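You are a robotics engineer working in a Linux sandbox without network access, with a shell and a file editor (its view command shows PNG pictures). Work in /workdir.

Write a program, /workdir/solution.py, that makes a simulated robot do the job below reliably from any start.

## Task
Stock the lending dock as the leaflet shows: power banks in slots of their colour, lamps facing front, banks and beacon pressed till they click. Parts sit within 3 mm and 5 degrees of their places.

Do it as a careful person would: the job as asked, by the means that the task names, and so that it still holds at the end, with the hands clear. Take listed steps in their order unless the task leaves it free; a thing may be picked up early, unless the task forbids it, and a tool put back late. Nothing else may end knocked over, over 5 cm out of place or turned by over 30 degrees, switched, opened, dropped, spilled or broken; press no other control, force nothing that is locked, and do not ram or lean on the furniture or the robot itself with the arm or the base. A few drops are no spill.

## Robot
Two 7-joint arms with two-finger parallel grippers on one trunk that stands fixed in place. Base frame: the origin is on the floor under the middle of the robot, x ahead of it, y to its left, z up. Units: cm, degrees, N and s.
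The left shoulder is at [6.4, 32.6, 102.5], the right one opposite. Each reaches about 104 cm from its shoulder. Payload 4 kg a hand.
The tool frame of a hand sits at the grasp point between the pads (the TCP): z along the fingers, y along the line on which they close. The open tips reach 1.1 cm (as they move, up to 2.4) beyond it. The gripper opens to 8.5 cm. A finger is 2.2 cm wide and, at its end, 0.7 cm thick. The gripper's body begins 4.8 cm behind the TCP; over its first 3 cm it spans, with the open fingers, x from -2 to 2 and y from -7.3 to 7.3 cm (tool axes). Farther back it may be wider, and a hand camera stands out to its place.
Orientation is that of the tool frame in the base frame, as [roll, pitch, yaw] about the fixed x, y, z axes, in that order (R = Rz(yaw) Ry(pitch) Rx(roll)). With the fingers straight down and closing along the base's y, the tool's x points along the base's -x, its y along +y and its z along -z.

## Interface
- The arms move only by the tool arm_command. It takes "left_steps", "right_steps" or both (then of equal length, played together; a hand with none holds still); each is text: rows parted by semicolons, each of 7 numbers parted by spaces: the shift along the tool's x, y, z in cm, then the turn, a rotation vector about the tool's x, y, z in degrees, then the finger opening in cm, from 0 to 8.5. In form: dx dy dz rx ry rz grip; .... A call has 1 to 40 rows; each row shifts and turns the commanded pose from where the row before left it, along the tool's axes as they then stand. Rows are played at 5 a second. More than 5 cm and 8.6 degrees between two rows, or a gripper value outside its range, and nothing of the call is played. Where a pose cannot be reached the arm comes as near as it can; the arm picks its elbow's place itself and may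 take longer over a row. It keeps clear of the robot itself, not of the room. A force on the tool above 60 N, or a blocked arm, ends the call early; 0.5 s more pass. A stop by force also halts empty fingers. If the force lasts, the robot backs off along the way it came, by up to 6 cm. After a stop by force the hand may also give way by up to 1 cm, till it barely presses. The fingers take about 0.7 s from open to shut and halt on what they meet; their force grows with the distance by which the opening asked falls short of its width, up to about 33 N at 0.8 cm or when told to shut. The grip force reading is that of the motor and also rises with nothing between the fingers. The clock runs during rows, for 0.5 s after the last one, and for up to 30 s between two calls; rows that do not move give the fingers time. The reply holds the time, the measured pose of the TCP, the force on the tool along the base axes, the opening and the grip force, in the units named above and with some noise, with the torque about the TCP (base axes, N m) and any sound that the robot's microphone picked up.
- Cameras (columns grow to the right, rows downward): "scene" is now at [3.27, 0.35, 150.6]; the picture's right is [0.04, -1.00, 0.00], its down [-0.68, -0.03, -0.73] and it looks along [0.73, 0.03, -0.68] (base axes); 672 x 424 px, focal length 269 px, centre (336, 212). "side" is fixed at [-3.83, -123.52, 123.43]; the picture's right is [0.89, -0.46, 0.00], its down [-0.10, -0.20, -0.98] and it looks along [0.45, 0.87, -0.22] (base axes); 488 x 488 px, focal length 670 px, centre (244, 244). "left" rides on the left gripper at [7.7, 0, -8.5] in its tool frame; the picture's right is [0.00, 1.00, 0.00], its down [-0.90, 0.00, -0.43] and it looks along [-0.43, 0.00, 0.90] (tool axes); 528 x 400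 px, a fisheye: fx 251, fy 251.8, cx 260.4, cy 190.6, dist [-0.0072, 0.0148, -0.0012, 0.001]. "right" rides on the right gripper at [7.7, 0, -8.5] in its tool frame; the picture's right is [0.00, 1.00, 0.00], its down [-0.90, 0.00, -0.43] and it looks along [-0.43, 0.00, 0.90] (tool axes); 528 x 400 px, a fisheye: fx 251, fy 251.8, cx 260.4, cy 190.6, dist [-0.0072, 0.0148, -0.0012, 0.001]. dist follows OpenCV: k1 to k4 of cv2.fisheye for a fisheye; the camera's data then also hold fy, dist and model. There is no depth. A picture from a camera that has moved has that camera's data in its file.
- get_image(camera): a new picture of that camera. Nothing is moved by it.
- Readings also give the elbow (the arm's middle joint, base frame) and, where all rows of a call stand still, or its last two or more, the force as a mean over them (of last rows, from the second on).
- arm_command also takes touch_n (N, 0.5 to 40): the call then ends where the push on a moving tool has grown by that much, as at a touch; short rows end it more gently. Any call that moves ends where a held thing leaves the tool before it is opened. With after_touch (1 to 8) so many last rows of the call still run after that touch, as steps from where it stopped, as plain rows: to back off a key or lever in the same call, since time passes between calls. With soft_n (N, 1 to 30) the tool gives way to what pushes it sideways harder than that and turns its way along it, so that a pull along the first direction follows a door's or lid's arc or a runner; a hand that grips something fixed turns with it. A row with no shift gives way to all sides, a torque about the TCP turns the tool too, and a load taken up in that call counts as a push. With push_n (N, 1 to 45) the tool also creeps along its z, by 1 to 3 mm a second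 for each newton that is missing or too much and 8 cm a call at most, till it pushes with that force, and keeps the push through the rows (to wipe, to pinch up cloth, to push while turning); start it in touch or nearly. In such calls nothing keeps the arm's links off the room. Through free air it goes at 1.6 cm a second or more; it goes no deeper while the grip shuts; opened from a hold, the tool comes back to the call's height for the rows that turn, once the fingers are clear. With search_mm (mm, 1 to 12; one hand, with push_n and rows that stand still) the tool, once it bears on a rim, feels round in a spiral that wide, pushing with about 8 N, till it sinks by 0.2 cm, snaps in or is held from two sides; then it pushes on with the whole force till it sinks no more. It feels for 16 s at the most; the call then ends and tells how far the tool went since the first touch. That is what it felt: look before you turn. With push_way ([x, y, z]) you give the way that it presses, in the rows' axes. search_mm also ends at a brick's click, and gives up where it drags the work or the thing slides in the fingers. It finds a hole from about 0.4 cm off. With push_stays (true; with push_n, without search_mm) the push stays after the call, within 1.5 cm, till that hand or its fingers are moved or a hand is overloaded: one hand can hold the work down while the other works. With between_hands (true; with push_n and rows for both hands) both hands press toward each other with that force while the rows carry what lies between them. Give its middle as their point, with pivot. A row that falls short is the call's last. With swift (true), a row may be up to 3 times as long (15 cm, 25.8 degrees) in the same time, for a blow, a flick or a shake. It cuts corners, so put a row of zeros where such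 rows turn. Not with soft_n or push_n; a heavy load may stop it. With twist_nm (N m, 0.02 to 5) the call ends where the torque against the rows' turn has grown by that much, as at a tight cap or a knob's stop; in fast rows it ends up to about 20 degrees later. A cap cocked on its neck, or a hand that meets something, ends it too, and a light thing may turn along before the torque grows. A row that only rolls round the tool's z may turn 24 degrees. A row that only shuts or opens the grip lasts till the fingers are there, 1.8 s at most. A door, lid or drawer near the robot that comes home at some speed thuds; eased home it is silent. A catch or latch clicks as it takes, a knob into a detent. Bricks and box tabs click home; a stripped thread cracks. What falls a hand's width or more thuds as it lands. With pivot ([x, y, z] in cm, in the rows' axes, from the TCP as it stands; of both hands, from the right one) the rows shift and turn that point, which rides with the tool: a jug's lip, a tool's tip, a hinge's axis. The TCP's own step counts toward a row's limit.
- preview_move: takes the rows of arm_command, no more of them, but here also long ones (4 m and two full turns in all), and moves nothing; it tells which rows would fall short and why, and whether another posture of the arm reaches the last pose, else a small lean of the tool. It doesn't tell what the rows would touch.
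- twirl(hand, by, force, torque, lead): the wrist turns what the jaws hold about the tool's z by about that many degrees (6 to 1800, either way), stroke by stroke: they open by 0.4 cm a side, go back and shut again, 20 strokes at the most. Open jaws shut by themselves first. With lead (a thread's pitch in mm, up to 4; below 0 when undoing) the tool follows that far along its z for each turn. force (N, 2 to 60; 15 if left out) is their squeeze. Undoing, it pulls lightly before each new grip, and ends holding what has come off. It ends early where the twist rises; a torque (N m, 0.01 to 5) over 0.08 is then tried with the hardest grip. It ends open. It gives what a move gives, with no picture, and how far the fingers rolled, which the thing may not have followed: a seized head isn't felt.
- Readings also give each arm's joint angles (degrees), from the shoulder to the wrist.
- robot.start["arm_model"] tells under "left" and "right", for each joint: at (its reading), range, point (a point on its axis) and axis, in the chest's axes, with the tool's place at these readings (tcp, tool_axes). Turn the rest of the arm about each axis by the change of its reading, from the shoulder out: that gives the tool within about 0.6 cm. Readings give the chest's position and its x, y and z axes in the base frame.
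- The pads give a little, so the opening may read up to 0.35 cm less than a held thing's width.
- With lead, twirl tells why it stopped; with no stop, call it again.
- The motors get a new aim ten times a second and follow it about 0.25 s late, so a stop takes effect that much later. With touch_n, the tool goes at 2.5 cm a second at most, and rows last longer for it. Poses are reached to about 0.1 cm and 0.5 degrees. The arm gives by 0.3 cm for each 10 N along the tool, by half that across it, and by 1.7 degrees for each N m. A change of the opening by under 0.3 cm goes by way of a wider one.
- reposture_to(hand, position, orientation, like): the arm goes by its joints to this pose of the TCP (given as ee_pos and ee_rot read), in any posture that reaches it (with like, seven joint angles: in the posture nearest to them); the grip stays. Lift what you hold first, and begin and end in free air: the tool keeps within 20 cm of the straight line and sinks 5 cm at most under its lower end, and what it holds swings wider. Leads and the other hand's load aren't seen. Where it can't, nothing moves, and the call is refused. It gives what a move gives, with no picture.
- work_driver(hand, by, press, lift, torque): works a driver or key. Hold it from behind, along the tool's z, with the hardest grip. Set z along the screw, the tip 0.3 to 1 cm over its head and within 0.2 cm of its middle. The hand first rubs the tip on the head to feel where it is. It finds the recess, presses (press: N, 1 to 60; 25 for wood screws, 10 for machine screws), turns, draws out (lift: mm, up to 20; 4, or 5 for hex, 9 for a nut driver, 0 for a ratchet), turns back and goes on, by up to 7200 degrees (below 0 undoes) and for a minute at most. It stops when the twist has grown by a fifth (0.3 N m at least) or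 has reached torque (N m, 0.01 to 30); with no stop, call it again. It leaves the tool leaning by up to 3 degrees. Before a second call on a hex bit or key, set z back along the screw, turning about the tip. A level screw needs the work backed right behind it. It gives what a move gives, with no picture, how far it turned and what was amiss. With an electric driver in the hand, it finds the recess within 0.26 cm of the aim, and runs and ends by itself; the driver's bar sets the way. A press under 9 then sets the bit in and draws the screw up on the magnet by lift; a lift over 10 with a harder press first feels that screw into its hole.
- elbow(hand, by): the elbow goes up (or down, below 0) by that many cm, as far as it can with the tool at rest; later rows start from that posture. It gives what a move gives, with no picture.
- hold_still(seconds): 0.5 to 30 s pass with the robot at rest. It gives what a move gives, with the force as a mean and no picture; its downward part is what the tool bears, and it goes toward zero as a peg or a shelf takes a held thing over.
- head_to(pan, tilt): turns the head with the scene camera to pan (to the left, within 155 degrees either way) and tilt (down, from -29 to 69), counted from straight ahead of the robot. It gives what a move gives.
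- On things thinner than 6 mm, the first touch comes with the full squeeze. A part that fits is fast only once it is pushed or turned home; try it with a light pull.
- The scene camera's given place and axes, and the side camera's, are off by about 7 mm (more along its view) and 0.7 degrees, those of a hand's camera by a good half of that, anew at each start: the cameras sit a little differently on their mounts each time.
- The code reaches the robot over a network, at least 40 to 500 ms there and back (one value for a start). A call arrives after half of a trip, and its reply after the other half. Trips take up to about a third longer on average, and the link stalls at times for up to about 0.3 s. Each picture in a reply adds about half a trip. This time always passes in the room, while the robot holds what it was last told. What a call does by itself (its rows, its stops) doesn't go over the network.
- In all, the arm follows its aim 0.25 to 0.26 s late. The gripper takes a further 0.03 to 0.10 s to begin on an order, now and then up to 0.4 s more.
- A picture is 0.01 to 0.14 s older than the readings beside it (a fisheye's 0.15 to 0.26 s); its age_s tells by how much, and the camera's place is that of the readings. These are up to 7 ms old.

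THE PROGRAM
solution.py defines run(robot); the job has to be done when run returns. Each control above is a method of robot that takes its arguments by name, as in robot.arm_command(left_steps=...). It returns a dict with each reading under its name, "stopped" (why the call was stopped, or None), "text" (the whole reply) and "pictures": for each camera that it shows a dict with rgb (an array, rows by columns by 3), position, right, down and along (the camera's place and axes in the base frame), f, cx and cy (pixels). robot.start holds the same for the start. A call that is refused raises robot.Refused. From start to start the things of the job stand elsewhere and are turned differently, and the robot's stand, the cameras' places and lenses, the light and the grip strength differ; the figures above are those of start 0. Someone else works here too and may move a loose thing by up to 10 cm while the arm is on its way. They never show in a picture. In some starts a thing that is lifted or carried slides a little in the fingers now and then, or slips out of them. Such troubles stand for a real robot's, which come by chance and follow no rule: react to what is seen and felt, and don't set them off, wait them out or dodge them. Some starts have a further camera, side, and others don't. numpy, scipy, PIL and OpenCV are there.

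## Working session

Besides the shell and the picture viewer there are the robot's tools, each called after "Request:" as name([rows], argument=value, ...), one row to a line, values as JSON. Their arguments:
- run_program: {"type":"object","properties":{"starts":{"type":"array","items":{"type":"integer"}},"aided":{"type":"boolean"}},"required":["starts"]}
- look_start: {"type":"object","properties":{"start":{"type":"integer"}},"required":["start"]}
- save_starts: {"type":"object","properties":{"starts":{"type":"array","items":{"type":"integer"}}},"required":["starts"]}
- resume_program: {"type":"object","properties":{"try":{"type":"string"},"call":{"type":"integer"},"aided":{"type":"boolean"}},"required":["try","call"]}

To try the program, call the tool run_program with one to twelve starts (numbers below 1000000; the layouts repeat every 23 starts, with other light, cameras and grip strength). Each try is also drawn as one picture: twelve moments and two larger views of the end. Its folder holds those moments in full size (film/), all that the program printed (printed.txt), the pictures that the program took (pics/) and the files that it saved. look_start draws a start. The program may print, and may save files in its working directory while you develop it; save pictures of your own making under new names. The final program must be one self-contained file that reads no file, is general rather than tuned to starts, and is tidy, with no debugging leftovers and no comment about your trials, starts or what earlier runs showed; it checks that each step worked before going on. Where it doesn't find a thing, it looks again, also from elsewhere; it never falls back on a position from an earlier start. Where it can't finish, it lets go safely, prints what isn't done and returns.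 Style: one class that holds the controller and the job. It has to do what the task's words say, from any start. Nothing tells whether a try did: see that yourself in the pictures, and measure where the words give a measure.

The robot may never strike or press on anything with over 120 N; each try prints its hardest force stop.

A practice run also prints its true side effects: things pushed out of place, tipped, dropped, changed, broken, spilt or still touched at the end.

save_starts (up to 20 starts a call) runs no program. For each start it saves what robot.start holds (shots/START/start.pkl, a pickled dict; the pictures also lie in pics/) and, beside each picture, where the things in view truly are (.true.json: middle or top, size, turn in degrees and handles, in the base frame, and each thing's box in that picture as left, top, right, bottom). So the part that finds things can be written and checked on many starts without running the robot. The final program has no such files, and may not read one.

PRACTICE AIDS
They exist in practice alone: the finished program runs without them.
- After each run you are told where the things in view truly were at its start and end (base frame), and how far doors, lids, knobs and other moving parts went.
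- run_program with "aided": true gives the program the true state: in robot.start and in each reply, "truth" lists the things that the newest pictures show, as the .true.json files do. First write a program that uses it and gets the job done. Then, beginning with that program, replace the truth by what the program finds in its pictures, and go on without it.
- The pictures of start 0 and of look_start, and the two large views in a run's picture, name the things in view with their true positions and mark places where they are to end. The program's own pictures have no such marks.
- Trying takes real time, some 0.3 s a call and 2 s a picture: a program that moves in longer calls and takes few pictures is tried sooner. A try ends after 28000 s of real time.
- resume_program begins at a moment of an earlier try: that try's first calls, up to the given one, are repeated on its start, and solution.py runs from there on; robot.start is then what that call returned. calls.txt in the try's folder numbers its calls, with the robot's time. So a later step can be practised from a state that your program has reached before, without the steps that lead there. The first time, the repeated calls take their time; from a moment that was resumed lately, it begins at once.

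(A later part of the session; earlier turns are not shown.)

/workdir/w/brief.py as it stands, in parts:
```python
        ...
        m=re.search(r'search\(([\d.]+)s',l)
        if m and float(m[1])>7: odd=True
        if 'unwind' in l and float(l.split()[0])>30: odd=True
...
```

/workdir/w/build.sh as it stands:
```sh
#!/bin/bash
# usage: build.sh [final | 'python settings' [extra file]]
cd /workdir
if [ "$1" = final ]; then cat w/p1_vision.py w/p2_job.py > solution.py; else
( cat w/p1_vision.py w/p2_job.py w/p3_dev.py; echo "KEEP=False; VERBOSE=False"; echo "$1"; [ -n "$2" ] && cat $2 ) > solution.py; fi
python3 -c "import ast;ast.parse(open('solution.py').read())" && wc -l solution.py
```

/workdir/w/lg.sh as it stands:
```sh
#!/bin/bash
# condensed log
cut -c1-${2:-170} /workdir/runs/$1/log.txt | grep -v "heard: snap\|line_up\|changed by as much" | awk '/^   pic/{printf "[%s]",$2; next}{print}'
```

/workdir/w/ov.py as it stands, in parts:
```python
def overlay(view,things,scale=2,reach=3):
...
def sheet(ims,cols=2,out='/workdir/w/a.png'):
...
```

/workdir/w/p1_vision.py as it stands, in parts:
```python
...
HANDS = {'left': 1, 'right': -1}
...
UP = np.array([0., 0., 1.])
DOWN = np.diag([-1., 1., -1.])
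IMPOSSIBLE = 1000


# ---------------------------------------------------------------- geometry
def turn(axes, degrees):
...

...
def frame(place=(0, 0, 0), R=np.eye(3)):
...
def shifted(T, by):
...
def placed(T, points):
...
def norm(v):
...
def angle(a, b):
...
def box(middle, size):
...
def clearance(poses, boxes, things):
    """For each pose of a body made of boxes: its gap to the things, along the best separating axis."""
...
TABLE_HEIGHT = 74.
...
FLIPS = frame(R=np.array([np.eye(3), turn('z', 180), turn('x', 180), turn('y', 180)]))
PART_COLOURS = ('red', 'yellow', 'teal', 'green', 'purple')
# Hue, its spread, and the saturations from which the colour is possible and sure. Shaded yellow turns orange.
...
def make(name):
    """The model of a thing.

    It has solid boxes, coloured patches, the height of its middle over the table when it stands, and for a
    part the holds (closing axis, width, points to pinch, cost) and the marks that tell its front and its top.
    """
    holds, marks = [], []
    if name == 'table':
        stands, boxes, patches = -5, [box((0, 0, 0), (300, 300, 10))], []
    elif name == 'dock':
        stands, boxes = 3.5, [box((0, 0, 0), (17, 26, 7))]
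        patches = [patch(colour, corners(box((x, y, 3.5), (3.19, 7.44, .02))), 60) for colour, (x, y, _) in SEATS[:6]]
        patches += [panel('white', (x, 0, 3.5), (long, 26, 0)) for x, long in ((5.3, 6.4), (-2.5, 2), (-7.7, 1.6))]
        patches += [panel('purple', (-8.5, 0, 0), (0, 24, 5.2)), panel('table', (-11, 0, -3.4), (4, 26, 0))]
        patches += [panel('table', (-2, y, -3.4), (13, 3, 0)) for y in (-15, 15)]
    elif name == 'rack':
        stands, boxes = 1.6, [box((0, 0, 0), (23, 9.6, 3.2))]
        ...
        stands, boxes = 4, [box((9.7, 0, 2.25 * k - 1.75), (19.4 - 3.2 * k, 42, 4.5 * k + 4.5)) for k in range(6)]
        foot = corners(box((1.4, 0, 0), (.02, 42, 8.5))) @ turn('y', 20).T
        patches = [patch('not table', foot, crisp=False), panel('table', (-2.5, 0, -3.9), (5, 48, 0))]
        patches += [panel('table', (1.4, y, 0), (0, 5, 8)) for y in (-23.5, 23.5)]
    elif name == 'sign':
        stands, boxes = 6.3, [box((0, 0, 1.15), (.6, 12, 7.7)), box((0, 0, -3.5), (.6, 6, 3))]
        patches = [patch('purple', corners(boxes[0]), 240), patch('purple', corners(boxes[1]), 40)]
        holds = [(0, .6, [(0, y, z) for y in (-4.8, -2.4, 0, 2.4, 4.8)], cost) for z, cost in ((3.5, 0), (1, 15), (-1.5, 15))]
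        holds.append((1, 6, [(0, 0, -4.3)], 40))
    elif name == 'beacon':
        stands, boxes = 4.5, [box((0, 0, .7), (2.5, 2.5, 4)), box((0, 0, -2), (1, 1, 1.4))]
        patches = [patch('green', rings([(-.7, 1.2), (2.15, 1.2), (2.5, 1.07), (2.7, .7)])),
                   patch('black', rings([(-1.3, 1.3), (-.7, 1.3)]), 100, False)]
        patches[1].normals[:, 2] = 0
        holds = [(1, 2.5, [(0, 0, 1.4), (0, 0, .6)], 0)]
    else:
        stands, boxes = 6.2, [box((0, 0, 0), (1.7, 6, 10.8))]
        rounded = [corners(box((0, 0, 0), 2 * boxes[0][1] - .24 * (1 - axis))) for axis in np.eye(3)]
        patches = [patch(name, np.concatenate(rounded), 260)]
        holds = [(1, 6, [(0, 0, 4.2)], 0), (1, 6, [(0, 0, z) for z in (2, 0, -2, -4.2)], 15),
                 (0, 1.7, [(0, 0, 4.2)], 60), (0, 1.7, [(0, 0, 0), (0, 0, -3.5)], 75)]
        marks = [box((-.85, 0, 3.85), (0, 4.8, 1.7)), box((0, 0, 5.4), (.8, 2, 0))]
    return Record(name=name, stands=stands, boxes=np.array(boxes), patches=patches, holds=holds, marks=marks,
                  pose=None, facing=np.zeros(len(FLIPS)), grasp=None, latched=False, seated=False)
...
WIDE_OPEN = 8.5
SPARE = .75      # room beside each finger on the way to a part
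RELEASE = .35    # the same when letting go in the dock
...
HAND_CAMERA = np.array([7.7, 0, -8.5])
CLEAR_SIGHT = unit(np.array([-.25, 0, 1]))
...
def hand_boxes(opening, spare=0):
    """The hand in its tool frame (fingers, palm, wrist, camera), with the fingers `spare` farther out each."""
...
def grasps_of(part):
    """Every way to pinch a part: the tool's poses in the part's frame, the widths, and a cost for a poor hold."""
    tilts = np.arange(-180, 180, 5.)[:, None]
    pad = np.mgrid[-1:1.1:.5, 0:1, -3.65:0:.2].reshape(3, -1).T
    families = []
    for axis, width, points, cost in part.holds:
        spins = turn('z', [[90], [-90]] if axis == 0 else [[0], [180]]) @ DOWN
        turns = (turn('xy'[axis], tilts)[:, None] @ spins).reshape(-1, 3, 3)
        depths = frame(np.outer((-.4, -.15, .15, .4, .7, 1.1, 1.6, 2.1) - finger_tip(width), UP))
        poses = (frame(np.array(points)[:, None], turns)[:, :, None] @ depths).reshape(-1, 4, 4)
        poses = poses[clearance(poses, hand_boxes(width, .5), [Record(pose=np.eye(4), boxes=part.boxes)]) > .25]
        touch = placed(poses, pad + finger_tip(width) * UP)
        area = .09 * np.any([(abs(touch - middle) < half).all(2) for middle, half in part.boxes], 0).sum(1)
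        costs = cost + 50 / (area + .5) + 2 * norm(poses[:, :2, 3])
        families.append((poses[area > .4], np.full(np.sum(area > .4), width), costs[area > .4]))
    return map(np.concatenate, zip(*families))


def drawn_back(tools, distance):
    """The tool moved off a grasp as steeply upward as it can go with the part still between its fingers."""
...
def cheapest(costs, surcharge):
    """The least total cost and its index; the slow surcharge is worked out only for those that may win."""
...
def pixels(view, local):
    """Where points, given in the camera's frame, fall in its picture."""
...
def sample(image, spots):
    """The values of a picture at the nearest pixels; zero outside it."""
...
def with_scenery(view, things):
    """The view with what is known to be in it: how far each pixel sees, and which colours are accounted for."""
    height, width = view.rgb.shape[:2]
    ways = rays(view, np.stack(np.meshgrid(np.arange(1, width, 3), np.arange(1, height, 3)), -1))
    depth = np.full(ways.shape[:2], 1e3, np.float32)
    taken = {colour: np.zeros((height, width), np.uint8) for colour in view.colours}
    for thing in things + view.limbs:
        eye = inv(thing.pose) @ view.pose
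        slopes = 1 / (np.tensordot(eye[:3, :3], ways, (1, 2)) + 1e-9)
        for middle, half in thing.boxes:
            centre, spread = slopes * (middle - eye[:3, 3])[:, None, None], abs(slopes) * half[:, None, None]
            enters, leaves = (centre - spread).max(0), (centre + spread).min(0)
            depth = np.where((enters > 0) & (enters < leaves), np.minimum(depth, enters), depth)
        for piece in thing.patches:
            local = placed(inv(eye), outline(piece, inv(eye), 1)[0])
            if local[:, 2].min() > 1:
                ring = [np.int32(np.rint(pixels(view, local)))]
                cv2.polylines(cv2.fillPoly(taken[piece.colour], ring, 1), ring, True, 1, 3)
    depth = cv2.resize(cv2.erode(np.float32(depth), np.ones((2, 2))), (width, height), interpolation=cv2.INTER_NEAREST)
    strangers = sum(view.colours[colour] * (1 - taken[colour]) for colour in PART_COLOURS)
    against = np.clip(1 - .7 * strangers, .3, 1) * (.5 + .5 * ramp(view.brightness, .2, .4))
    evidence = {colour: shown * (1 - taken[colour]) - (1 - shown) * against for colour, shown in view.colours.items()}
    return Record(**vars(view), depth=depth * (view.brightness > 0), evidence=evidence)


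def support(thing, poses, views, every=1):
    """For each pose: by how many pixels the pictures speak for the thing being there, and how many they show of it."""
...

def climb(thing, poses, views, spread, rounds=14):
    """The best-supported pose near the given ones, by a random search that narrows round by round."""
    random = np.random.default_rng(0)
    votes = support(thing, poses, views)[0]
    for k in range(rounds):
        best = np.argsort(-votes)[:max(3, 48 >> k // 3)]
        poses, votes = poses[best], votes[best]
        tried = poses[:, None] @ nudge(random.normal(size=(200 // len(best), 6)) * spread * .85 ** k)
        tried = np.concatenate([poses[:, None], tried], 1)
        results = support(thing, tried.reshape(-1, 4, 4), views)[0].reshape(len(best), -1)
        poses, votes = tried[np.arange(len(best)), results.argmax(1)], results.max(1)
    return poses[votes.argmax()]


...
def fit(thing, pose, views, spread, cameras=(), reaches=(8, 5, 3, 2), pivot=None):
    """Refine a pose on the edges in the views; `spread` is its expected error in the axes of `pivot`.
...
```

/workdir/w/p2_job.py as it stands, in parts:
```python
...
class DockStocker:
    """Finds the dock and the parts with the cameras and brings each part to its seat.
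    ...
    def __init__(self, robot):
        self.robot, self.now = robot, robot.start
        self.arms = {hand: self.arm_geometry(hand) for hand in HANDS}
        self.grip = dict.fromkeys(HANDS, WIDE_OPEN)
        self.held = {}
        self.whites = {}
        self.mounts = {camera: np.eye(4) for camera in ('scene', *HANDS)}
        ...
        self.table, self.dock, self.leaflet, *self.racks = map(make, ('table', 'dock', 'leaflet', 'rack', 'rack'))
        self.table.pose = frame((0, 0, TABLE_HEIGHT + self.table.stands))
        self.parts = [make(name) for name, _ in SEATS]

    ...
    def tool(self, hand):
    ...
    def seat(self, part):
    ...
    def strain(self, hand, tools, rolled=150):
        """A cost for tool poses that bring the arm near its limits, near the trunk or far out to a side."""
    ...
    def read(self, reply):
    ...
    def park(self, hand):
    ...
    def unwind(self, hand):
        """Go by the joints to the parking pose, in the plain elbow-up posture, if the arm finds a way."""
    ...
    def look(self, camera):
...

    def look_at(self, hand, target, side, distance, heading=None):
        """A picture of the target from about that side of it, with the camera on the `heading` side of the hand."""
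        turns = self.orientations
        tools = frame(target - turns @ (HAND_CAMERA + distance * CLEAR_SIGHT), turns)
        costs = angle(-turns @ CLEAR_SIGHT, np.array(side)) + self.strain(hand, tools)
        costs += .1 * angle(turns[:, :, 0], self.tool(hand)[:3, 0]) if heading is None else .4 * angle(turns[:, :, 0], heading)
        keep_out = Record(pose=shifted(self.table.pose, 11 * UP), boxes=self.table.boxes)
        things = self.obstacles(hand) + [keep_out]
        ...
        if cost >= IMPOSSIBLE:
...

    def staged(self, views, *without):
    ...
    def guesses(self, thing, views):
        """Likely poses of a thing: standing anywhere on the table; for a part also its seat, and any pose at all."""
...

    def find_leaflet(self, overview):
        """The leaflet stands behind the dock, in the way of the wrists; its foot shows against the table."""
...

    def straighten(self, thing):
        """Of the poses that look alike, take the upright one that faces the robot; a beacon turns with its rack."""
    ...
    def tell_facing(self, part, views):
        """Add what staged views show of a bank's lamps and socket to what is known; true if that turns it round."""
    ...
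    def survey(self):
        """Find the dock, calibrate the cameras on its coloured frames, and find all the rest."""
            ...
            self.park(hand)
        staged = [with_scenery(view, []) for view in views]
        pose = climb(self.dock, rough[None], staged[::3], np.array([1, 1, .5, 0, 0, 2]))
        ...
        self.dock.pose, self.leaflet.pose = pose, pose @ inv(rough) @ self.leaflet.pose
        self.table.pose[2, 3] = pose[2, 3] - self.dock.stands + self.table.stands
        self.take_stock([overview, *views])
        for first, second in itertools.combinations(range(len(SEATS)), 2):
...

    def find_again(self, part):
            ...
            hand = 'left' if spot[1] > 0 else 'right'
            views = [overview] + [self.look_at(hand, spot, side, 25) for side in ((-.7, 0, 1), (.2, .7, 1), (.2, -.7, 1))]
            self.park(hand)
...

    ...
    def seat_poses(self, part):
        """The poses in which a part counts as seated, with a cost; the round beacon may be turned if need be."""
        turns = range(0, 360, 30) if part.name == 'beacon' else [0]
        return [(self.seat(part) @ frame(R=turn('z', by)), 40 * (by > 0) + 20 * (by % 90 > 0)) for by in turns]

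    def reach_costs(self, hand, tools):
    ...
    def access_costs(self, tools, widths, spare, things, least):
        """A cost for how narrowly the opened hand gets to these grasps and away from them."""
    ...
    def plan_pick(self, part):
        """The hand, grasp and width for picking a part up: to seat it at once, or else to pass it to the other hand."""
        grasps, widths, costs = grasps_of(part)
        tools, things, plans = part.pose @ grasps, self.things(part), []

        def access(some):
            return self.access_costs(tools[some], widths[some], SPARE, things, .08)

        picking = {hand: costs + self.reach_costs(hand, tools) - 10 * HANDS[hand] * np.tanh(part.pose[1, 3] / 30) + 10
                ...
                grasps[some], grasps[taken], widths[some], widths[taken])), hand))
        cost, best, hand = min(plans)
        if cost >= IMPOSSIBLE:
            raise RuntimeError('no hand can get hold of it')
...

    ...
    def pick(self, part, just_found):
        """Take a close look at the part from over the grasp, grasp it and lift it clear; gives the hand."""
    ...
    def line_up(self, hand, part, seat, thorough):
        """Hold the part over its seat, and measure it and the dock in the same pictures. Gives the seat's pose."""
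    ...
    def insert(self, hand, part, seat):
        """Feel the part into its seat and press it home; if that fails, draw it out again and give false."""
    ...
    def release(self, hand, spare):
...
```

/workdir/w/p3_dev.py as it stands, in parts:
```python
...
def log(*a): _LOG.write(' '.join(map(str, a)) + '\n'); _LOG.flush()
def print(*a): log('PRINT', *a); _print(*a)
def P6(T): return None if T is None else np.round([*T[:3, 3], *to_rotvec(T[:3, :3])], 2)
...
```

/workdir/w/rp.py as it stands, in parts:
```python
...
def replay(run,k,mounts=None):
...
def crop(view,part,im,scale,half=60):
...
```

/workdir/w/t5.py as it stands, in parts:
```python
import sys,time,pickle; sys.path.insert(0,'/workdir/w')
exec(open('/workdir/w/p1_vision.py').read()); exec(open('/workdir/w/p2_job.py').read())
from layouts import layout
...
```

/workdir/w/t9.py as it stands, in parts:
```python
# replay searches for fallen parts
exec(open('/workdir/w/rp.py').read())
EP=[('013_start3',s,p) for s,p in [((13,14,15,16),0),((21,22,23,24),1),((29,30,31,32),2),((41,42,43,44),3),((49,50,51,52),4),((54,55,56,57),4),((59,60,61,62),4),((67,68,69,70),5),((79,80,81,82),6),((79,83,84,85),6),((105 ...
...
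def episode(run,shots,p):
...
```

View /workdir/w/a.png

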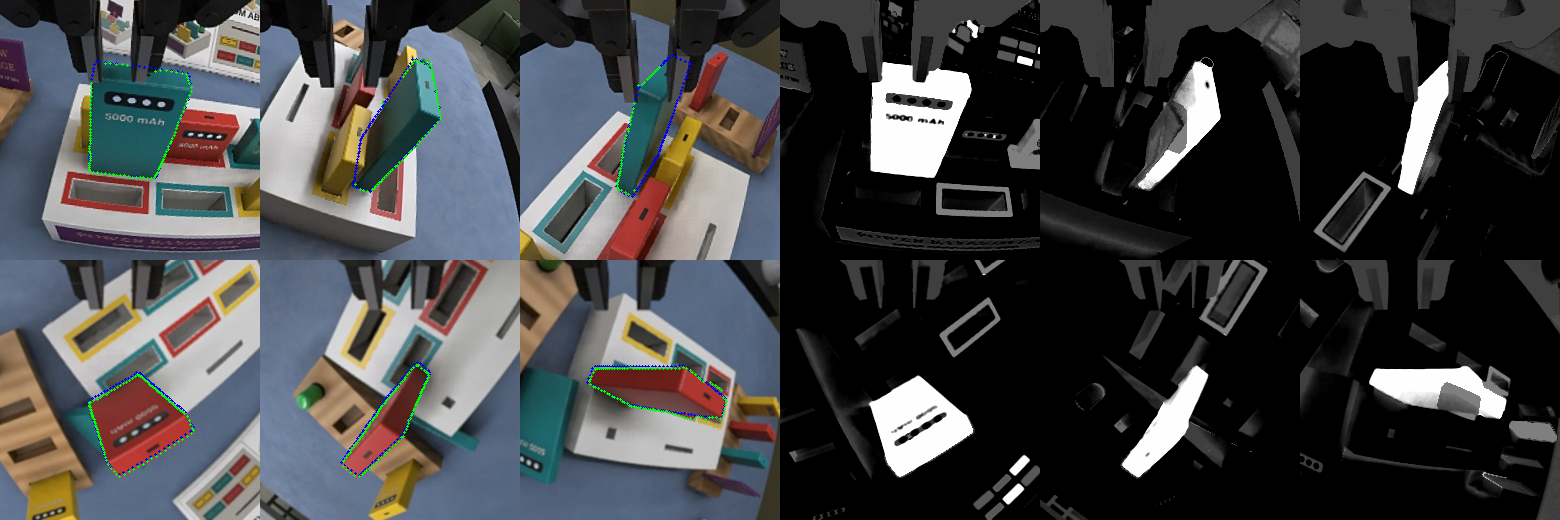

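```bash
cd /workdir/w; cp p1_vision.py p1_v1.bak; cp p2_job.py p2_v1.bak; python3 - <<'E'
import re
def sub(path, a, b):
    s=open(path).read(); assert s.count(a)==1,(a,s.count(a)); open(path,'w').write(s.replace(a,b))
P='p1_vision.py'; J='p2_job.py'
sub(P,"[box((0, 0, 0), (300, 300, 10))], []","[box((6, 0, 0), (92, 122, 10))], []")
sub(P,"""        holds.append((1, 6, [(0, 0, -4.3)], 40))
""","""        holds += [(1, 6, [(0, 0, -4.3), (0, 0, -3.5)], 40), (2, 7.7, [(0, y, 1.15) for y in (-4.6, 4.6)], 50)]
""")
sub(P,"""        holds = [(1, 2.5, [(0, 0, 1.4), (0, 0, .6)], 0)]
""","""        holds = [(axis, 2.5, [(0, 0, 1.4), (0, 0, .6)], cost) for axis, cost in ((1, 0), (0, 30))]
        holds.append((2, 5.4, [(0, 0, 0)], 80))
""")
sub(P,"""        spins = turn('z', [[90], [-90]] if axis == 0 else [[0], [180]]) @ DOWN
        turns = (turn('xy'[axis], tilts)[:, None] @ spins).reshape(-1, 3, 3)
""","""        spins = np.roll(np.eye(3), axis - 1, 0) @ turn('z', [[0], [180]])
        turns = (turn('xyz'[axis], tilts)[:, None] @ spins).reshape(-1, 3, 3)
""")
sub(P,"""    depth = np.full(ways.shape[:2], 1e3, np.float32)
""","""    depth = np.full(ways.shape[:2], np.inf, np.float32)
""")
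sub(P,"""    evidence = {colour: shown * (1 - taken[colour]) - (1 - shown) * against for colour, shown in view.colours.items()}
    return Record(**vars(view), depth=depth * (view.brightness > 0), evidence=evidence)
""","""    evidence = {colour: shown * (1 - taken[colour]) * (depth < FAR) - (1 - shown) * against
                for colour, shown in view.colours.items()}
    return Record(**vars(view), depth=depth * (view.brightness > 0), evidence=evidence)
""")
sub(P,"np.full(ways.shape[:2], np.inf, np.float32)","np.full(ways.shape[:2], FAR, np.float32)")
sub(P,"IMPOSSIBLE = 1000\n","IMPOSSIBLE = 1000\nFAR = 1000\n")
sub(P,'''    """The view with what is known to be in it: how far each pixel sees, and which colours are accounted for."""
''','''    """The view with what is known to be in it: how far each pixel sees, and its evidence for one more thing.

    Colours that known things account for are no evidence, nor are those of the room beyond the table.
    """
''')
sub(P,'''def climb(thing''','''def coloured(places, colour, views):
    """For each place: how many of the views show that colour there, less those that show another."""
    votes = 0
    for view in views:
        local = placed(inv(view.pose), places)
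        spots = pixels(view, local)
        votes += sample(cv2.blur(view.evidence[colour], (5, 5)), spots) * (norm(local) < sample(view.depth, spots))
    return votes


def climb(thing''')
sub(J,"self.table.pose = frame((0, 0, TABLE_HEIGHT + self.table.stands))","self.table.pose = frame((60, 0, TABLE_HEIGHT + self.table.stands))")
s=open(J).read()
a=s.index("        random = np.random.default_rng(0)\n        pitch"); b=s.index("    def find_leaflet")
s=s[:a]+'''        random, loose = np.random.default_rng(0), bool(thing.holds)
        pitch = max(1.2, thing.boxes[0, 1].max() / 5)
        floor = np.mgrid[-40:45:pitch, -60:60:pitch, 0:1].reshape(3, -1).T + self.table.pose[:3, 3] - self.table.stands * UP
        places = floor + thing.stands * UP
        places = places[np.argsort(-support(thing, frame(places), views, 13)[0])[:80]]
        standing = frame(np.repeat(places, 8, 0), turn('z', random.normal(0, 35, (640, 1))))
        yield climb(thing, standing, views, np.array([1.2, 1.2, loose, 0, 0, 10]))
        if loose:
            yield self.seat(thing)
            places = np.concatenate([floor + height * UP for height in np.arange(.4, 18, 1.2)])
            places = places[np.argsort(-coloured(places, thing.patches[0].colour, views))[:100]]
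            turns, spread = self.orientations[:2400].copy(), np.array([1, 1, 1, 12, 12, 12])
            turns[::2] = turn('z', random.uniform(0, 360, (1200, 1))) @ random.choice(QUARTER_TURNS, 1200)
            pose = climb(thing, frame(np.repeat(places, 24, 0), turns), views, spread)
            yield climb(thing, pose @ frame(R=QUARTER_TURNS), views, spread, 18)

    def search(self, thing, views):
        """Give a thing the pose that the views bear out best, or none."""
        thing.pose = None
        views, found = self.staged(views), []
        for pose in self.guesses(thing, views):
            share, lean = 1, 6 if found else .1
            if thing.holds:
                pose, _, share = fit(thing, pose, views, (.5, .5, .5, lean, lean, 5))
            (votes,), (shown,) = support(thing, pose[None], views)
            found.append((votes * (.5 + share) * (1 if found else 1.1) * (votes > .25 * max(shown, 20)), pose))
            if votes > .5 * shown and share > .8:
                break
        score, pose = max(found, key=lambda candidate: candidate[0])
        if score > 0:
            thing.pose = pose
            self.straighten(thing)
            thing.facing[:] = 0
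            self.tell_facing(thing, views)

'''+s[b:]
open(J,'w').write(s)
sub(P,"PART_COLOURS =","QUARTER_TURNS = Rotation.create_group('O').as_matrix()\nPART_COLOURS =")
sub(J,"staged = [with_scenery(view, []) for view in views]","staged = [with_scenery(view, [self.table]) for view in views]")
sub(J,"        self.table.pose[2, 3] = pose[2, 3] - self.dock.stands + self.table.stands\n","        self.table.pose = shifted(pose, (self.table.stands - self.dock.stands) * UP)\n")
sub(J,'''        turns = self.orientations
        tools = frame(target - turns @ (HAND_CAMERA + distance * CLEAR_SIGHT), turns)
        costs = angle(-turns @ CLEAR_SIGHT, np.array(side)) + self.strain(hand, tools)
''','''        self.grip[hand] = WIDE_OPEN
        turns, farther = np.tile(self.orientations, (3, 1, 1)), np.repeat([0, 4, 8], len(self.orientations))
        tools = frame(target - turns @ HAND_CAMERA - (distance + farther)[:, None] * (turns @ CLEAR_SIGHT), turns)
        costs = angle(-turns @ CLEAR_SIGHT, np.array(side)) + self.strain(hand, tools) + 5 * farther
''')
sub(J,"shifted(self.table.pose, 11 * UP)","shifted(self.table.pose, headroom * UP)")
sub(J,"def look_at(self, hand, target, side, distance, heading=None):","def look_at(self, hand, target, side, distance, heading=None, headroom=11):")
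sub(J,"views = [overview] + [self.look_at(hand, spot, side, 25) for side in ((-.7, 0, 1), (.2, .7, 1), (.2, -.7, 1))]",
 "sides = (-.7, 0, 1), (.2, .7, 1), (.2, -.7, 1)\n            views = [overview] + [self.look_at(hand, spot, side, 27, headroom=15) for side in sides]")
E
python3 t9.py
```

```text
0 teal head 1.3 5s err [ 0.07 -0.09 -0.12] tilt 0/0 right w6.0 at [-0.    0.    4.02] z [-0.  0. -1.]
1 red head 5.0 5s err [ 0.05  0.04 -0.06] tilt 90/90 right w6.0 at [-1.76  0.    4.35] z [ 0.03  0.08 -1.  ]
2 yellow head 1.5 4s err [-0.01  0.08 -0.17] tilt 65/65 left w6.0 at [ 1.7   0.   -3.01] z [ 0.02  0.18 -0.98]
3 yellow head 4.0 5s err [ 0.01  0.08 -0.15] tilt 67/67 right w6.0 at [0.05 0.   4.03] z [ 0.4   0.67 -0.62]
4 teal head 0.8 3s err [-0.01  0.01 -0.23] tilt 0/0 left w6.0 at [-0.    0.    4.02] z [ 0. -0. -1.]
5 teal head 1.3 2s err [ 0.04  0.09 -0.23] tilt 0/0 left w6.0 at [-0.    0.    4.02] z [ 0.  0. -1.]
6 teal head 1.7 2s err [-0.01  0.02 -0.23] tilt 0/0 left w6.0 at [-0.    0.    4.02] z [ 0.  0. -1.]
7 red head 0.8 2s err [ 0.05  0.08 -0.18] tilt 180/180 left w6.0 at [ 0.    0.   -2.82] z [-0.  0. -1.]
8 beacon head 3.6 2s err [ 0.05 -0.03 -0.14] tilt 0/0 right w2.5 at [ 0.   -0.    3.46] z [ 0. -0. -1.]
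9 beacon head 3.6 2s err [ 0.03  0.03 -0.15] tilt 0/0 right w2.5 at [ 0.   -0.    3.46] z [-0.  0. -1.]
10 sign head 5.2 6s err [-0.04  0.06 -0.37] tilt 109/110 NO GRASP
11 teal head 6.2 5s err [ 0.1  -0.05 -0.05] tilt 91/90 NO GRASP
12 teal head 7.0 5s err [ 0.12 -0.04 -0.03] tilt 91/90 NO GRASP
13 red head 1.8 5s err [ 0.11 -0.02 -0.05] tilt 0/0 right w6.0 at [-0.    0.    4.02] z [ 0. -0. -1.]
14 red head 3.4 6s err [ 0.11 -0.04 -0.1 ] tilt 90/90 right w6.0 at [-1.22  0.    4.2 ] z [-0.01 -0.   -1.  ]
15 yellow head 3.3 2s err [ 0.06  0.03 -0.22] tilt 0/0 left w6.0 at [-0.    0.    4.02] z [ 0.  0. -1.]
16 yellow head 0.4 2s err [ 0.08 -0.06 -0.13] tilt 0/0 right w6.0 at [-0.    0.    4.02] z [ 0.  0. -1.]
17 teal head 0.5 2s err [ 0.08  0.12 -0.24] tilt 180/180 left w6.0 at [ 0.    0.   -2.82] z [ 0.  0. -1.]
18 red head 1.9 2s err [ 0.04  0.08 -0.23] tilt 0/0 left w6.0 at [-0.    0.    4.02] z [-0. -0. -1.]
19 beacon head 4.0 2s err [-3.96  2.17  5.6 ] tilt 0/92 right w2.5 at [ 0.   -0.    2.76] z [ 0. -0. -1.]
20 beacon head 4.0 2s err [-2.5  1.4  3.4] tilt 0/92 right w2.5 at [ 0.   -2.35  3.04] z [ 0.18  0.8  -0.57]
21 sign head 4.5 6s err [ 0.06 -0.02 -0.25] tilt 89/90 left w7.7 at [1.53 4.87 1.15] z [ 0.15 -0.04 -0.99]
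```

```bash
cd /workdir/w; cat > t6.py <<'E'
__name__='x'; exec(open('/workdir/w/t9.py').read())
for n in (10,11):
    job,views,part,t=episode(*EP[n]); job.search(part,views); print(P6(part.pose),'leaflet',P6(job.leaflet.pose),'dock',P6(job.dock.pose),[P6(r.pose) for r in job.racks])
    G,W,C=grasps_of(part); tools=part.pose@G
    reach=np.minimum(*[job.reach_costs(h,tools) for h in HANDS])
    ok=(reach<400)&(tools[:,2,2]<0); print(len(G),ok.sum()); G,W,C,tools,reach=G[ok],W[ok],C[ok],tools[ok],reach[ok]
    things=job.things(part)
    for spare in (.75,.4):
      shapes={w:hand_boxes(w,spare) for w in set(W)}; boxes=np.array([shapes[w] for w in W])
      gaps=np.array([np.min([clearance(drawn_back(tools,d),boxes,[th]) for d in (0,2,4.5,7)],0) for th in things])
      for w in set(W):
        i=np.where(W==w)[0]; 
        for k in i[np.argsort(-gaps.min(0)[i])[:2]]: print(spare,w,G[k,:3,3],tools[k,:3,2],round(reach[k]),[(things[j].name,round(gaps[j,k],2)) for j in np.argsort(gaps[:,k])[:3]])
E
python3 t6.py 2>&1 | sed 's/np.float64//g'
```

```text
[ 78.46  25.46  75.63 140.51 -15.66  99.47] leaflet [86.81 -3.42 77.8   0.    0.   -4.05] dock [60.49 -0.01 77.31  0.    0.    0.04] [array([ 56.83, -23.17,  75.4 ,   0.  ,   0.  , -16.42]), array([62.31, 27.73, 75.4 ,  0.  ,  0.  , -8.41])]
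11316 3874
0.75 0.6 [ 0.   -5.31 -4.37] [ 0.87 -0.37 -0.33] 35 [('table', (-1.42)), ('rack', (-1.35)), ('leaflet', (14.06))]
0.75 0.6 [ 0.   -5.05 -4.41] [ 0.9  -0.29 -0.33] 35 [('rack', (-1.42)), ('table', (-1.33)), ('leaflet', (13.33))]
0.75 6.0 [ 1.79  0.   -4.54] [ 0.18 -0.04 -0.98] 5 [('rack', (0.04)), ('table', (2.93)), ('dock', (7.11))]
0.75 6.0 [ 1.79  0.   -4.54] [ 0.18 -0.04 -0.98] 122 [('rack', (0.04)), ('table', (2.93)), ('dock', (7.11))]
0.4 0.6 [ 0.   -5.31 -4.37] [ 0.87 -0.37 -0.33] 35 [('table', (-1.42)), ('rack', (-1.35)), ('leaflet', (14.17))]
0.4 0.6 [ 0.   -5.05 -4.41] [ 0.9  -0.29 -0.33] 35 [('rack', (-1.42)), ('table', (-1.33)), ('leaflet', (13.45))]
0.4 6.0 [ 1.79  0.   -4.54] [ 0.18 -0.04 -0.98] 5 [('rack', (0.06)), ('table', (2.93)), ('dock', (7.11))]
0.4 6.0 [ 1.79  0.   -4.54] [ 0.18 -0.04 -0.98] 122 [('rack', (0.06)), ('table', (2.93)), ('dock', (7.11))]
[ 67.8  -25.55  76.85  40.21  84.88  45.22] leaflet [84.1  -2.69 77.76  0.    0.    1.54] dock [60.57 -9.98 77.26  0.    0.   -0.04] [array([ 60.65, -33.26,  75.36,   0.  ,   0.  , -12.54]), array([ 63.98,  13.63,  75.36,   0.  ,   0.  , -16.92])]
7516 2197
0.75 1.7 [0.   2.36 4.2 ] [ 0.03 -0.58 -0.81] 56 [('dock', (0.21)), ('table', (1.54)), ('rack', (3.24))]
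0.75 1.7 [0.   1.41 4.2 ] [ 0.03 -0.58 -0.81] 50 [('dock', (0.21)), ('table', (0.76)), ('rack', (2.7))]
0.75 6.0 [-2.32  0.    4.2 ] [-0.06  0.81 -0.58] 42 [('rack', (-2.48)), ('yellow', (-2.1)), ('table', (-0.41))]
0.75 6.0 [-2.07  0.    4.2 ] [-0.06  0.81 -0.58] 40 [('rack', (-2.51)), ('yellow', (-2.1)), ('table', (-0.55))]
0.4 1.7 [0.   2.36 4.2 ] [ 0.03 -0.58 -0.81] 56 [('dock', (0.21)), ('table', (1.74)), ('rack', (3.51))]
0.4 1.7 [0.   1.41 4.2 ] [ 0.03 -0.58 -0.81] 50 [('dock', (0.21)), ('table', (0.97)), ('rack', (2.98))]
0.4 6.0 [-2.32  0.    4.2 ] [-0.06  0.81 -0.58] 42 [('rack', (-2.5)), ('yellow', (-2.1)), ('table', (-0.12))]
0.4 6.0 [-2.07  0.    4.2 ] [-0.06  0.81 -0.58] 40 [('rack', (-2.51)), ('yellow', (-2.1)), ('table', (-0.27))]
```

```bash
cd /workdir/w; python3 - <<'E'
def sub(path, a, b):
    s=open(path).read(); assert s.count(a)==1,(a,s.count(a)); open(path,'w').write(s.replace(a,b))
P='p1_vision.py'; J='p2_job.py'
sub(J,'''        """The poses in which a part counts as seated, with a cost; the round beacon may be turned if need be."""
        turns = range(0, 360, 30) if part.name == 'beacon' else [0]
        return [(self.seat(part) @ frame(R=turn('z', by)), 40 * (by > 0) + 20 * (by % 90 > 0)) for by in turns]
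''','''        """The poses in which a part counts as seated, with a cost; the beacon's square peg fits in four ways."""
        turns = (0, 90, 180, 270) if part.name == 'beacon' else (0,)
        return [(self.seat(part) @ frame(R=turn('z', by)), 40 * (by > 0)) for by in turns]
''')
sub(J,'''        """The hand, grasp and width for picking a part up: to seat it at once, or else to pass it to the other hand."""
''','''        """The hand, grasp and width for picking a part up.

        Best is a grasp that also seats it, next one that lets the other hand take it, last any that gets it out.
        """
''')
sub(J,'''        def access(some):
            return self.access_costs(tools[some], widths[some], SPARE, things, .08)
''','''        def access(some, least=.08):
            return self.access_costs(tools[some], widths[some], SPARE, things, least)
''')
sub(J,'''        cost, best, hand = min(plans)
''','''        for hand in HANDS if min(plans)[0] >= IMPOSSIBLE else ():
            plans.append((*cheapest(picking[hand], lambda some: 3 * access(some, -.15)), hand))
        cost, best, hand = min(plans)
''')
E
python3 t9.py "[10,11,12]"
cat > x_yaw.py <<'E'

def _run(self):
    for hand in HANDS:
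        self.unwind(hand); self.park(hand)
    self.survey()
    part = self.parts[6]; hand = self.pick(part, False); last = 0
    for yaw in YAWS:
        part.grasp = frame(R=turn('z', yaw - last)) @ part.grasp; last = yaw
        seat = self.line_up(hand, part, self.seat(part), False)
        ok = self.insert(hand, part, seat)
        log('YAW', yaw, ok, P6(self.tool(hand)), self.now[hand + '_wrist_torque'])
        if ok: break
    self.release(hand, RELEASE); self.look(hand); self.park(hand)
DockStocker.run = _run
E
./build.sh "KEEP=True; VERBOSE=False; YAWS=(45,33,23,16,10,5,0)" w/x_yaw.py
```

```text
10 sign head 5.2 5s err [-0.04  0.06 -0.37] tilt 109/110 left w6.0 at [ 1.79  0.   -4.54] z [ 0.18 -0.04 -0.98]
11 teal head 6.2 3s err [ 0.1  -0.05 -0.05] tilt 91/90 right w1.7 at [0.   0.91 4.2 ] z [ 0.03 -0.58 -0.81]
12 teal head 7.0 3s err [ 0.12 -0.04 -0.03] tilt 91/90 right w1.7 at [0.   0.91 4.2 ] z [ 0.03 -0.58 -0.81]
1245 solution.py
```

Request:
run_program(starts=[0], aided=true)

```text
start 0: the program ran to its end; ended at 166 s after 78 calls; force stops 0; side effects: none; picture: runs/014_start0/film.png
truly, at the start (base frame, cm): dock sign middle [72.3, 32.5, 80.3], turned -97.0 degrees; red power bank middle [72.2, -20.8, 80.2], turned -83.0 degrees; teal power bank middle [66.5, 33.2, 80.2], turned -97.0 degrees; yellow power bank middle [55.1, 34.6, 80.2], turned 83.0 degrees; yellow power bank middle [77.8, -20.1, 80.2], turned -83.0 degrees; red power bank middle [60.8, 33.9, 80.2], turned -97.0 degrees; teal power bank middle [66.5, -21.5, 80.2], turned 97.0 degrees; ready beacon middle [60.6, -22.2, 78.5], turned -83.0 degrees; returns rack middle [63.6, 33.6, 75.6], turned -97.0 degrees
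truly, at the end (base frame, cm): dock sign middle [72.3, 32.5, 80.3], turned -97.0 degrees; red power bank middle [72.2, -20.8, 80.2], turned -83.0 degrees; teal power bank middle [66.5, 33.2, 80.2], turned -97.0 degrees; yellow power bank middle [55.1, 34.6, 80.2], turned 83.0 degrees; yellow power bank middle [77.8, -20.1, 80.2], turned -83.0 degrees; red power bank middle [60.8, 33.9, 80.2], turned -97.0 degrees; teal power bank middle [66.5, -21.5, 80.2], turned 97.0 degrees; ready beacon middle [71.3, -4.5, 82.3], turned -45.0 degrees; lending dock middle [65.5, 5.0, 77.5], turned -90.0 degrees; returns rack middle [63.6, 33.6, 75.6], turned -97.0 degrees; returns rack middle [69.3, -21.1, 75.6], turned -83.0 degrees; leaflet middle [96.6, 17.7, 87.3], turned -105.0 degrees
```

```bash
cd /workdir; w/lg.sh 014_start0 200 | tail -22; cd w; cat > t6.py <<'E'
exec(open('/workdir/w/rp.py').read())
ims=[]
for k in (12,13,14,15,16):
    try: job,v=replay('014_start0',k)
    except Exception: continue
    p=job.parts[6]; ims.append(crop(v,p,overlay(v,[],3),3,55))
sheet(ims,5)
E
python3 t6.py
```

```text
   8.1 unwind(0.0s) left [-31.7, 10.6, -21.0, 96.7, 3.9, 73.2, 100.2]
  12.0 unwind(0.0s) right [-16.9, 9.8, -3.2, 96.8, 0.4, 73.6, -76.4]
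[1]  13.2 search(0.8s) dock [64.57  6.36 77.5   0.    0.   -0.07] [0. 0. 0. 0.]  [0.65/0]
[2][3][4][5][6][7][8][9][10][11]  83.7 search(3.6s) rack [ 69.54 -21.2   75.68   0.     0.     6.96] [0. 0. 0. 0.]  [0.18/0 0.59/0.98]
  83.7 search(3.1s) rack [63.29 33.75 75.68  0.    0.   -7.18] [0. 0. 0. 0.]  [0.5/0.98]
  83.7 search(4.3s) sign [72.3  32.61 80.22  0.01  0.01 -6.96] [0. 0. 0. 0.] err [-0.    0.11 -0.08] yaw 0.0 tilt 0.0/0 [0.71/0.9]
  83.7 search(4.0s) beacon [ 60.59 -22.21  78.56  -0.     0.     6.96] [0. 0. 0. 0.] err [-0.01 -0.01  0.06] yaw -0.0 tilt 0.0/0 [0.83/0.94]
  83.7 search(4.3s) red [60.76 33.92 80.22  0.01  0.01 -6.63] [10.  0.  0.  0.] err [-0.04  0.02  0.02] yaw 0.4 tilt 0.0/0 [0.88/0.94]
  83.7 search(4.5s) teal [66.44 33.28 80.25  0.01  0.02 -6.81] [14.  3.  0.  0.] err [-0.06  0.08  0.05] yaw 0.2 tilt 0.0/0 [0.8/0.94]
  83.7 search(4.6s) yellow [ 55.11  34.6   80.21   0.01  -0.01 173.35] [9. 2. 0. 0.] err [0.01 0.   0.01] yaw 0.3 tilt 0.0/0 [0.79/0.85]
  83.7 search(4.5s) yellow [ 77.82 -20.16  80.25   0.    -0.     7.63] [15.  1.  0.  0.] err [ 0.02 -0.06  0.05] yaw 0.6 tilt 0.0/0 [0.63/0.86]
  83.7 search(4.3s) red [ 72.22 -20.78  80.25   0.    -0.     7.67] [12.  1.  0.  0.] err [0.02 0.02 0.05] yaw 0.7 tilt 0.0/0 [0.68/0.89]
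  83.7 search(4.4s) teal [  66.61  -21.5    80.25    0.01    0.   -172.49] [ 1. -6.  0.  0.] err [0.11 0.   0.05] yaw 0.5 tilt 0.0/0 [0.77/0.92]
  83.7 survey(50.5s) dock [65.49  5.   77.58 -0.    0.    0.03] mounts [ 0.11 -0.21  0.76 -0.48 -0.16 -0.05] [-0.09  0.31  0.    0.29  0.13 -0.23] [ 1.46 -0.77  0.54 -0.   -0.06 -0.07]
  83.7 plan_pick(0.6s) beacon right at [-0.06  0.    1.76] z [ 0.17  0.   -0.98] cam [0.98 0.   0.17] w 2.5
[12] 118.0 confirm(0.0s) beacon True 0.85 [0. 0. 0. 0.] err [-0.05 -0.04  0.07] yaw 0.2 tilt 0.0/0
[13][14][15] 147.3 measure_hold(0.3s) 2 views slid 0.12 share 0.79 G [-0.01  0.04  1.82] [0. 0. 0. 0.] err [-0.01 -0.08  0.02] yaw -44.9 tilt 0.5/1
 157.2 insert(0.0s) True click True off [-0.01 -0.18 -0.09] F [0.2, 0.9, 1.2]
YAW 45 True [  71.22   -4.6    84.23 -161.56  -67.27  -15.5 ] [-0.11, -0.06, 0.01]
[16]END 166.1 cpu 54.267434363
```

View /workdir/w/a.png

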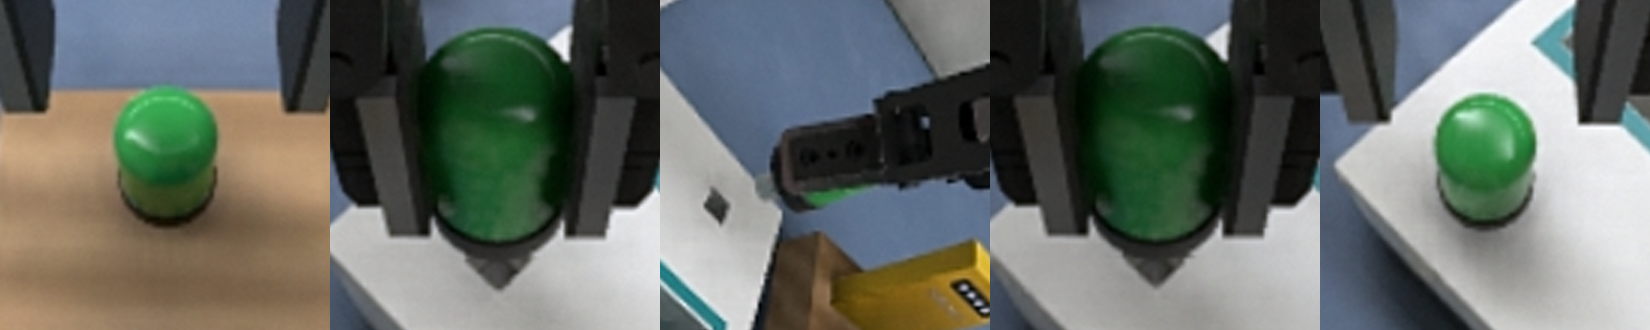

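```bash
cd /workdir/w; python3 - <<'E'
def sub(path, a, b):
    s=open(path).read(); assert s.count(a)==1,(a,s.count(a)); open(path,'w').write(s.replace(a,b))
P='p1_vision.py'; J='p2_job.py'
sub(J,'''        """The poses in which a part counts as seated, with a cost; the beacon's square peg fits in four ways."""
        turns = (0, 90, 180, 270) if part.name == 'beacon' else (0,)
        return [(self.seat(part) @ frame(R=turn('z', by)), 40 * (by > 0)) for by in turns]
''','''        """The poses in which a part counts as seated, with a cost; the round beacon may be turned if need be."""
        turns = range(0, 360, 30) if part.name == 'beacon' else [0]
        return [(self.seat(part) @ frame(R=turn('z', by)), 40 * (by > 0) + 20 * (by % 90 > 0)) for by in turns]
''')
E
python3 - <<'E'
s=open('/workdir/w/brief.py').read()
s=s.replace("err>.22","err>.33").replace("float(m[1])>7","float(m[1])>9")
open('/workdir/w/brief.py','w').write(s)
E
./build.sh "KEEP=True; VERBOSE=False"
```

```text
1231 solution.py
```

Request:
run_program(starts=[102,103,104,105,107,108,109,111,114,116,118,119], aided=true)

```text
start 102: the simulator could not run this start; take another

start 103: the simulator could not run this start; take another

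start 104: the program ran to its end; ended at 667 s after 245 calls; force stops 0; side effects: none; picture: runs/015_start104/film.png
truly, at the start (base frame, cm): dock sign middle [61.6, 22.4, 80.3], turned -98.0 degrees; red power bank middle [61.6, -27.9, 80.2], turned -55.0 degrees; teal power bank middle [55.8, 23.2, 80.2], turned -98.0 degrees; yellow power bank middle [44.5, 24.7, 80.2], turned 82.0 degrees; yellow power bank middle [66.2, -24.7, 80.2], turned -55.0 degrees; red power bank middle [50.2, 23.9, 80.2], turned -98.0 degrees; teal power bank middle [56.9, -31.1, 80.2], turned 125.0 degrees; ready beacon middle [51.9, -34.5, 78.5], turned -55.0 degrees; returns rack middle [52.9, 23.6, 75.6], turned -98.0 degrees; returns rack middle [59.2, -29.5, 75.6], turned -55.0 degrees; lending dock middle [60.5, 0.0, 77.5], turned -90.0 degrees
truly, at the end (base frame, cm): dock sign middle [66.5, 1.9, 84.2], turned -90.0 degrees; red power bank middle [60.7, 0.0, 80.8], turned -90.0 degrees; teal power bank middle [55.3, 0.0, 80.8], turned -90.0 degrees; yellow power bank middle [60.7, 8.0, 80.8], turned -90.0 degrees; yellow power bank middle [55.3, -8.0, 80.8], turned -89.0 degrees; red power bank middle [55.3, 8.0, 80.8], turned -90.0 degrees; teal power bank middle [60.7, -8.0, 80.8], turned -90.0 degrees; ready beacon middle [66.3, -9.5, 82.3], turned -90.0 degrees; returns rack middle [59.2, -29.5, 75.6], turned -55.0 degrees; returns rack middle [52.9, 23.6, 75.6], turned -98.0 degrees
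The dock is stocked.

start 105: the program ran to its end; ended at 591 s after 241 calls; force stops 0; side effects: none; picture: runs/015_start105/film.png
truly, at the start (base frame, cm): dock sign middle [60.7, 28.3, 80.3], turned -91.0 degrees; red power bank middle [54.6, -22.9, 80.2], turned -78.0 degrees; teal power bank middle [54.8, 28.5, 80.2], turned -91.0 degrees; yellow power bank middle [43.4, 28.8, 80.2], turned 89.0 degrees; yellow power bank middle [60.1, -21.8, 80.2], turned -78.0 degrees; red power bank middle [49.1, 28.6, 80.2], turned -91.0 degrees; teal power bank middle [49.0, -24.1, 80.2], turned 102.0 degrees; ready beacon middle [43.2, -25.4, 78.5], turned -78.0 degrees; returns rack middle [51.9, 28.6, 75.6], turned -91.0 degrees; lending dock middle [55.5, 0.0, 77.5], turned -90.0 degrees; returns rack middle [51.8, -23.6, 75.6], turned -78.0 degrees
truly, at the end (base frame, cm): dock sign middle [61.5, 2.1, 84.2], turned -90.0 degrees; red power bank middle [55.7, 0.0, 80.8], turned -90.0 degrees; teal power bank middle [50.3, 0.0, 80.8], turned -90.0 degrees; yellow power bank middle [55.7, 8.0, 80.8], turned -90.0 degrees; yellow power bank middle [50.3, -8.0, 80.8], turned -90.0 degrees; red power bank middle [50.3, 8.0, 80.8], turned -90.0 degrees; teal power bank middle [55.7, -8.0, 80.8], turned -90.0 degrees; ready beacon middle [61.3, -9.5, 82.3], turned -91.0 degrees; returns rack middle [51.9, 28.6, 75.6], turned -91.0 degrees; returns rack middle [51.8, -23.6, 75.6], turned -78.0 degrees
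The dock is stocked.

start 107: the simulator could not run this start; take another

start 108: the simulator could not run this start; take another

start 109: the simulator could not run this start; take another

start 111: the simulator could not run this start; take another

start 114: the simulator could not run this start; take another

start 116: the simulator could not run this start; take another

start 118: the simulator could not run this start; take another

start 119: the simulator could not run this start; take another
```

```bash
cd /workdir; ls -d runs/015*; for d in runs/015*; do echo $d $(ls $d | wc -l) $(tail -1 $d/log.txt 2>/dev/null | cut -c1-100); done; free -m; uptime; python3 w/brief.py 015_ 2>&1 | head -40
```

```text
runs/015_start102
runs/015_start103
runs/015_start104
runs/015_start105
runs/015_start107
runs/015_start108
runs/015_start109
runs/015_start111
runs/015_start114
runs/015_start116
runs/015_start118
runs/015_start119
runs/015_start102 15 pic 11 call 47 right
runs/015_start103 15 86.7 search(3.1s) beacon [ 48.81 -32.79 78.54 -0. 0. -0.56] [0. 0. 0. 0.] err [-0.09 0.0
runs/015_start104 48 END 667.1 cpu 103.614293636
runs/015_start105 46 END 591.3 cpu 98.198348515
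runs/015_start107 15 88.1 search(4.3s) rack [ 60.4 -31.7 75.38 0. 0. -6.74] [0. 0. 0. 0.] [0.47/0.98]
runs/015_start108 15 pic 11 call 47 right
runs/015_start109 15 89.8 search(3.2s) red [48.42 33.74 80.14 0. -0. 2.24] [7. 1. 0. 0.] err [ 0.02 -0.06 -0.06]
runs/015_start111 15 pic 11 call 47 right
runs/015_start114 15 pic 11 call 47 right
runs/015_start116 15 91.3 search(3.2s) yellow [ 48.14 21.48 80.06 -0.02 -0. 162.01] [6. 2. 0. 0.] err [ 0.04 0.0
runs/015_start118 15 86.2 search(3.2s) yellow [ 53.95 28.58 80.14 0.03 -0.01 172.55] [7. 0. 0. 0.] err [-0.15 -0.0
runs/015_start119 15 97.2 search(4.3s) rack [ 57.31 39.66 75.4 0. 0. -22.85] [0. 0. 0. 0.] [0.54/0.98]
               total        used        free      shared  buff/cache   available
Mem:            3987         342        3591          13         274        3645
Swap:              0           0           0
 21:29:44 up  3:54,  0 users,  load average: 0.06, 1.95, 6.69
== 015_start102
== 015_start103
[1]  16.4 search(1.0s) dock [55.77 -9.57 77.5 0. 0. -0.18] [0. 0. 0. 0.] err [0.27 0.43 0. ] yaw -0.2 tilt 0.0/0 [0.64/0]
== 015_start104
[11]  95.2 search(9.4s) teal [ 56.87 -31.12 80. 0.52 -0.3 -145.01] [9. 1. 0. 0.] err [-0.03 -0.02 -0.2 ] yaw -0.0 tilt 0.5/0 [-0.68/0.24 0.6/0.95]
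[12]  131.5 confirm(0.0s) teal True 0.58 [9. 1. 0. 0.] err [-0.06 0.02 -0.27] yaw -0.6 tilt 0.5/0
[17]  244.7 unwind(0.0s) right [-15.4, 9.8, -1.2, 97.2, 0.0, 73.1, -76.0]
[19]  279.9 measure_hold(0.7s) 1 views slid 2.60 share 0.57 G [-0.46 -0.11 6.59] [30. 14. 1. 0.] err [-0.29 0.07 -0.38] yaw 0.1 tilt 5.6/0
[30]  ! 184 490.9 left ['the left tool went since the first touch: [-0.09, -0.05, -0.08]', 'heard: snap', 'stopped in row 2 (left hand): it sank and bears again, or is held from two sides; the co
[41]  667.1 unwind(0.0s) right [-14.3, 9.8, -0.1, 97.1, -0.1, 73.5, -75.7]
[41] PRINT The dock is stocked.
[41] END 667.1 cpu 103.614293636
== 015_start105
[11]  90.0 search(37.7s) rack [ 51.83 -23.6 75.68 0. 0. 12.59] [0. 0. 0. 0.] [0.36/0 0.52/0.98]
[12]  95.3 confirm(0.0s) teal True 0.54 [ 5. -3. 0. 0.] err [-0.06 -0.03 0.04] yaw -0.1 tilt 0.0/0
[17]  195.1 unwind(0.0s) right [-12.9, 9.6, 1.4, 97.0, -0.1, 73.6, -75.8]
[29]  432.6 unwind(0.0s) left [-33.0, 10.9, -22.2, 96.4, 4.0, 73.6, 99.8]
[33]  ! 200 492.5 right ['the right tool went since the first touch: [-0.07, -0.05, -1.24]', 'heard: snap', 'stopped in row 2 (right hand): it sank and bears again, or is held from two sides; the
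[39]  PREVIEW left hand would fall short: row 23, 24, 25, 26, 27, 28, 29, 30 (row 23: joint 6, 7 at its end (1 is at the shoulder); short by 0.9 cm and 3.0 degrees; another posture of the arm rea
[39]  583.1 unwind(0.0s) left [-30.6, 10.6, -19.4, 96.4, 3.4, 73.6, 100.7]
[39] PRINT The dock is stocked.
[39] END 591.3 cpu 98.198348515
== 015_start107
== 015_start108
== 015_start109
[11]  89.8 search(38.4s) rack [ 68.44 -16.65 75.59 0. 0. -6.37] [0. 0. 0. 0.] [-0.0/0 0.57/0.97]
== 015_start111
== 015_start114
== 015_start116
[11]  91.3 search(42.4s) sign [ 64.66 16.27 79.96 0.01 -0. -17.58] [0. 0. 0. 0.] err [ 0.06 0.17 -0.34] yaw 0.4 tilt 0.0/0 [0.82/0.94]
== 015_start118
[11]  86.2 search(38.6s) beacon [ 48.15 -20.63 78.56 0. 0. -15.57] [0. 0. 0. 0.] err [-0.15 -0.03 0.06] yaw 0.4 tilt 0.0/0 [0.76/0.93]
== 015_start119
[1]  26.3 search(0.9s) dock [56.14 9.96 77.5 0. 0. 0.63] [0. 0. 0. 0.] err [ 0.64 -0.04 0. ] yaw 0.6 tilt 0.0/0 [0.7/0]
```

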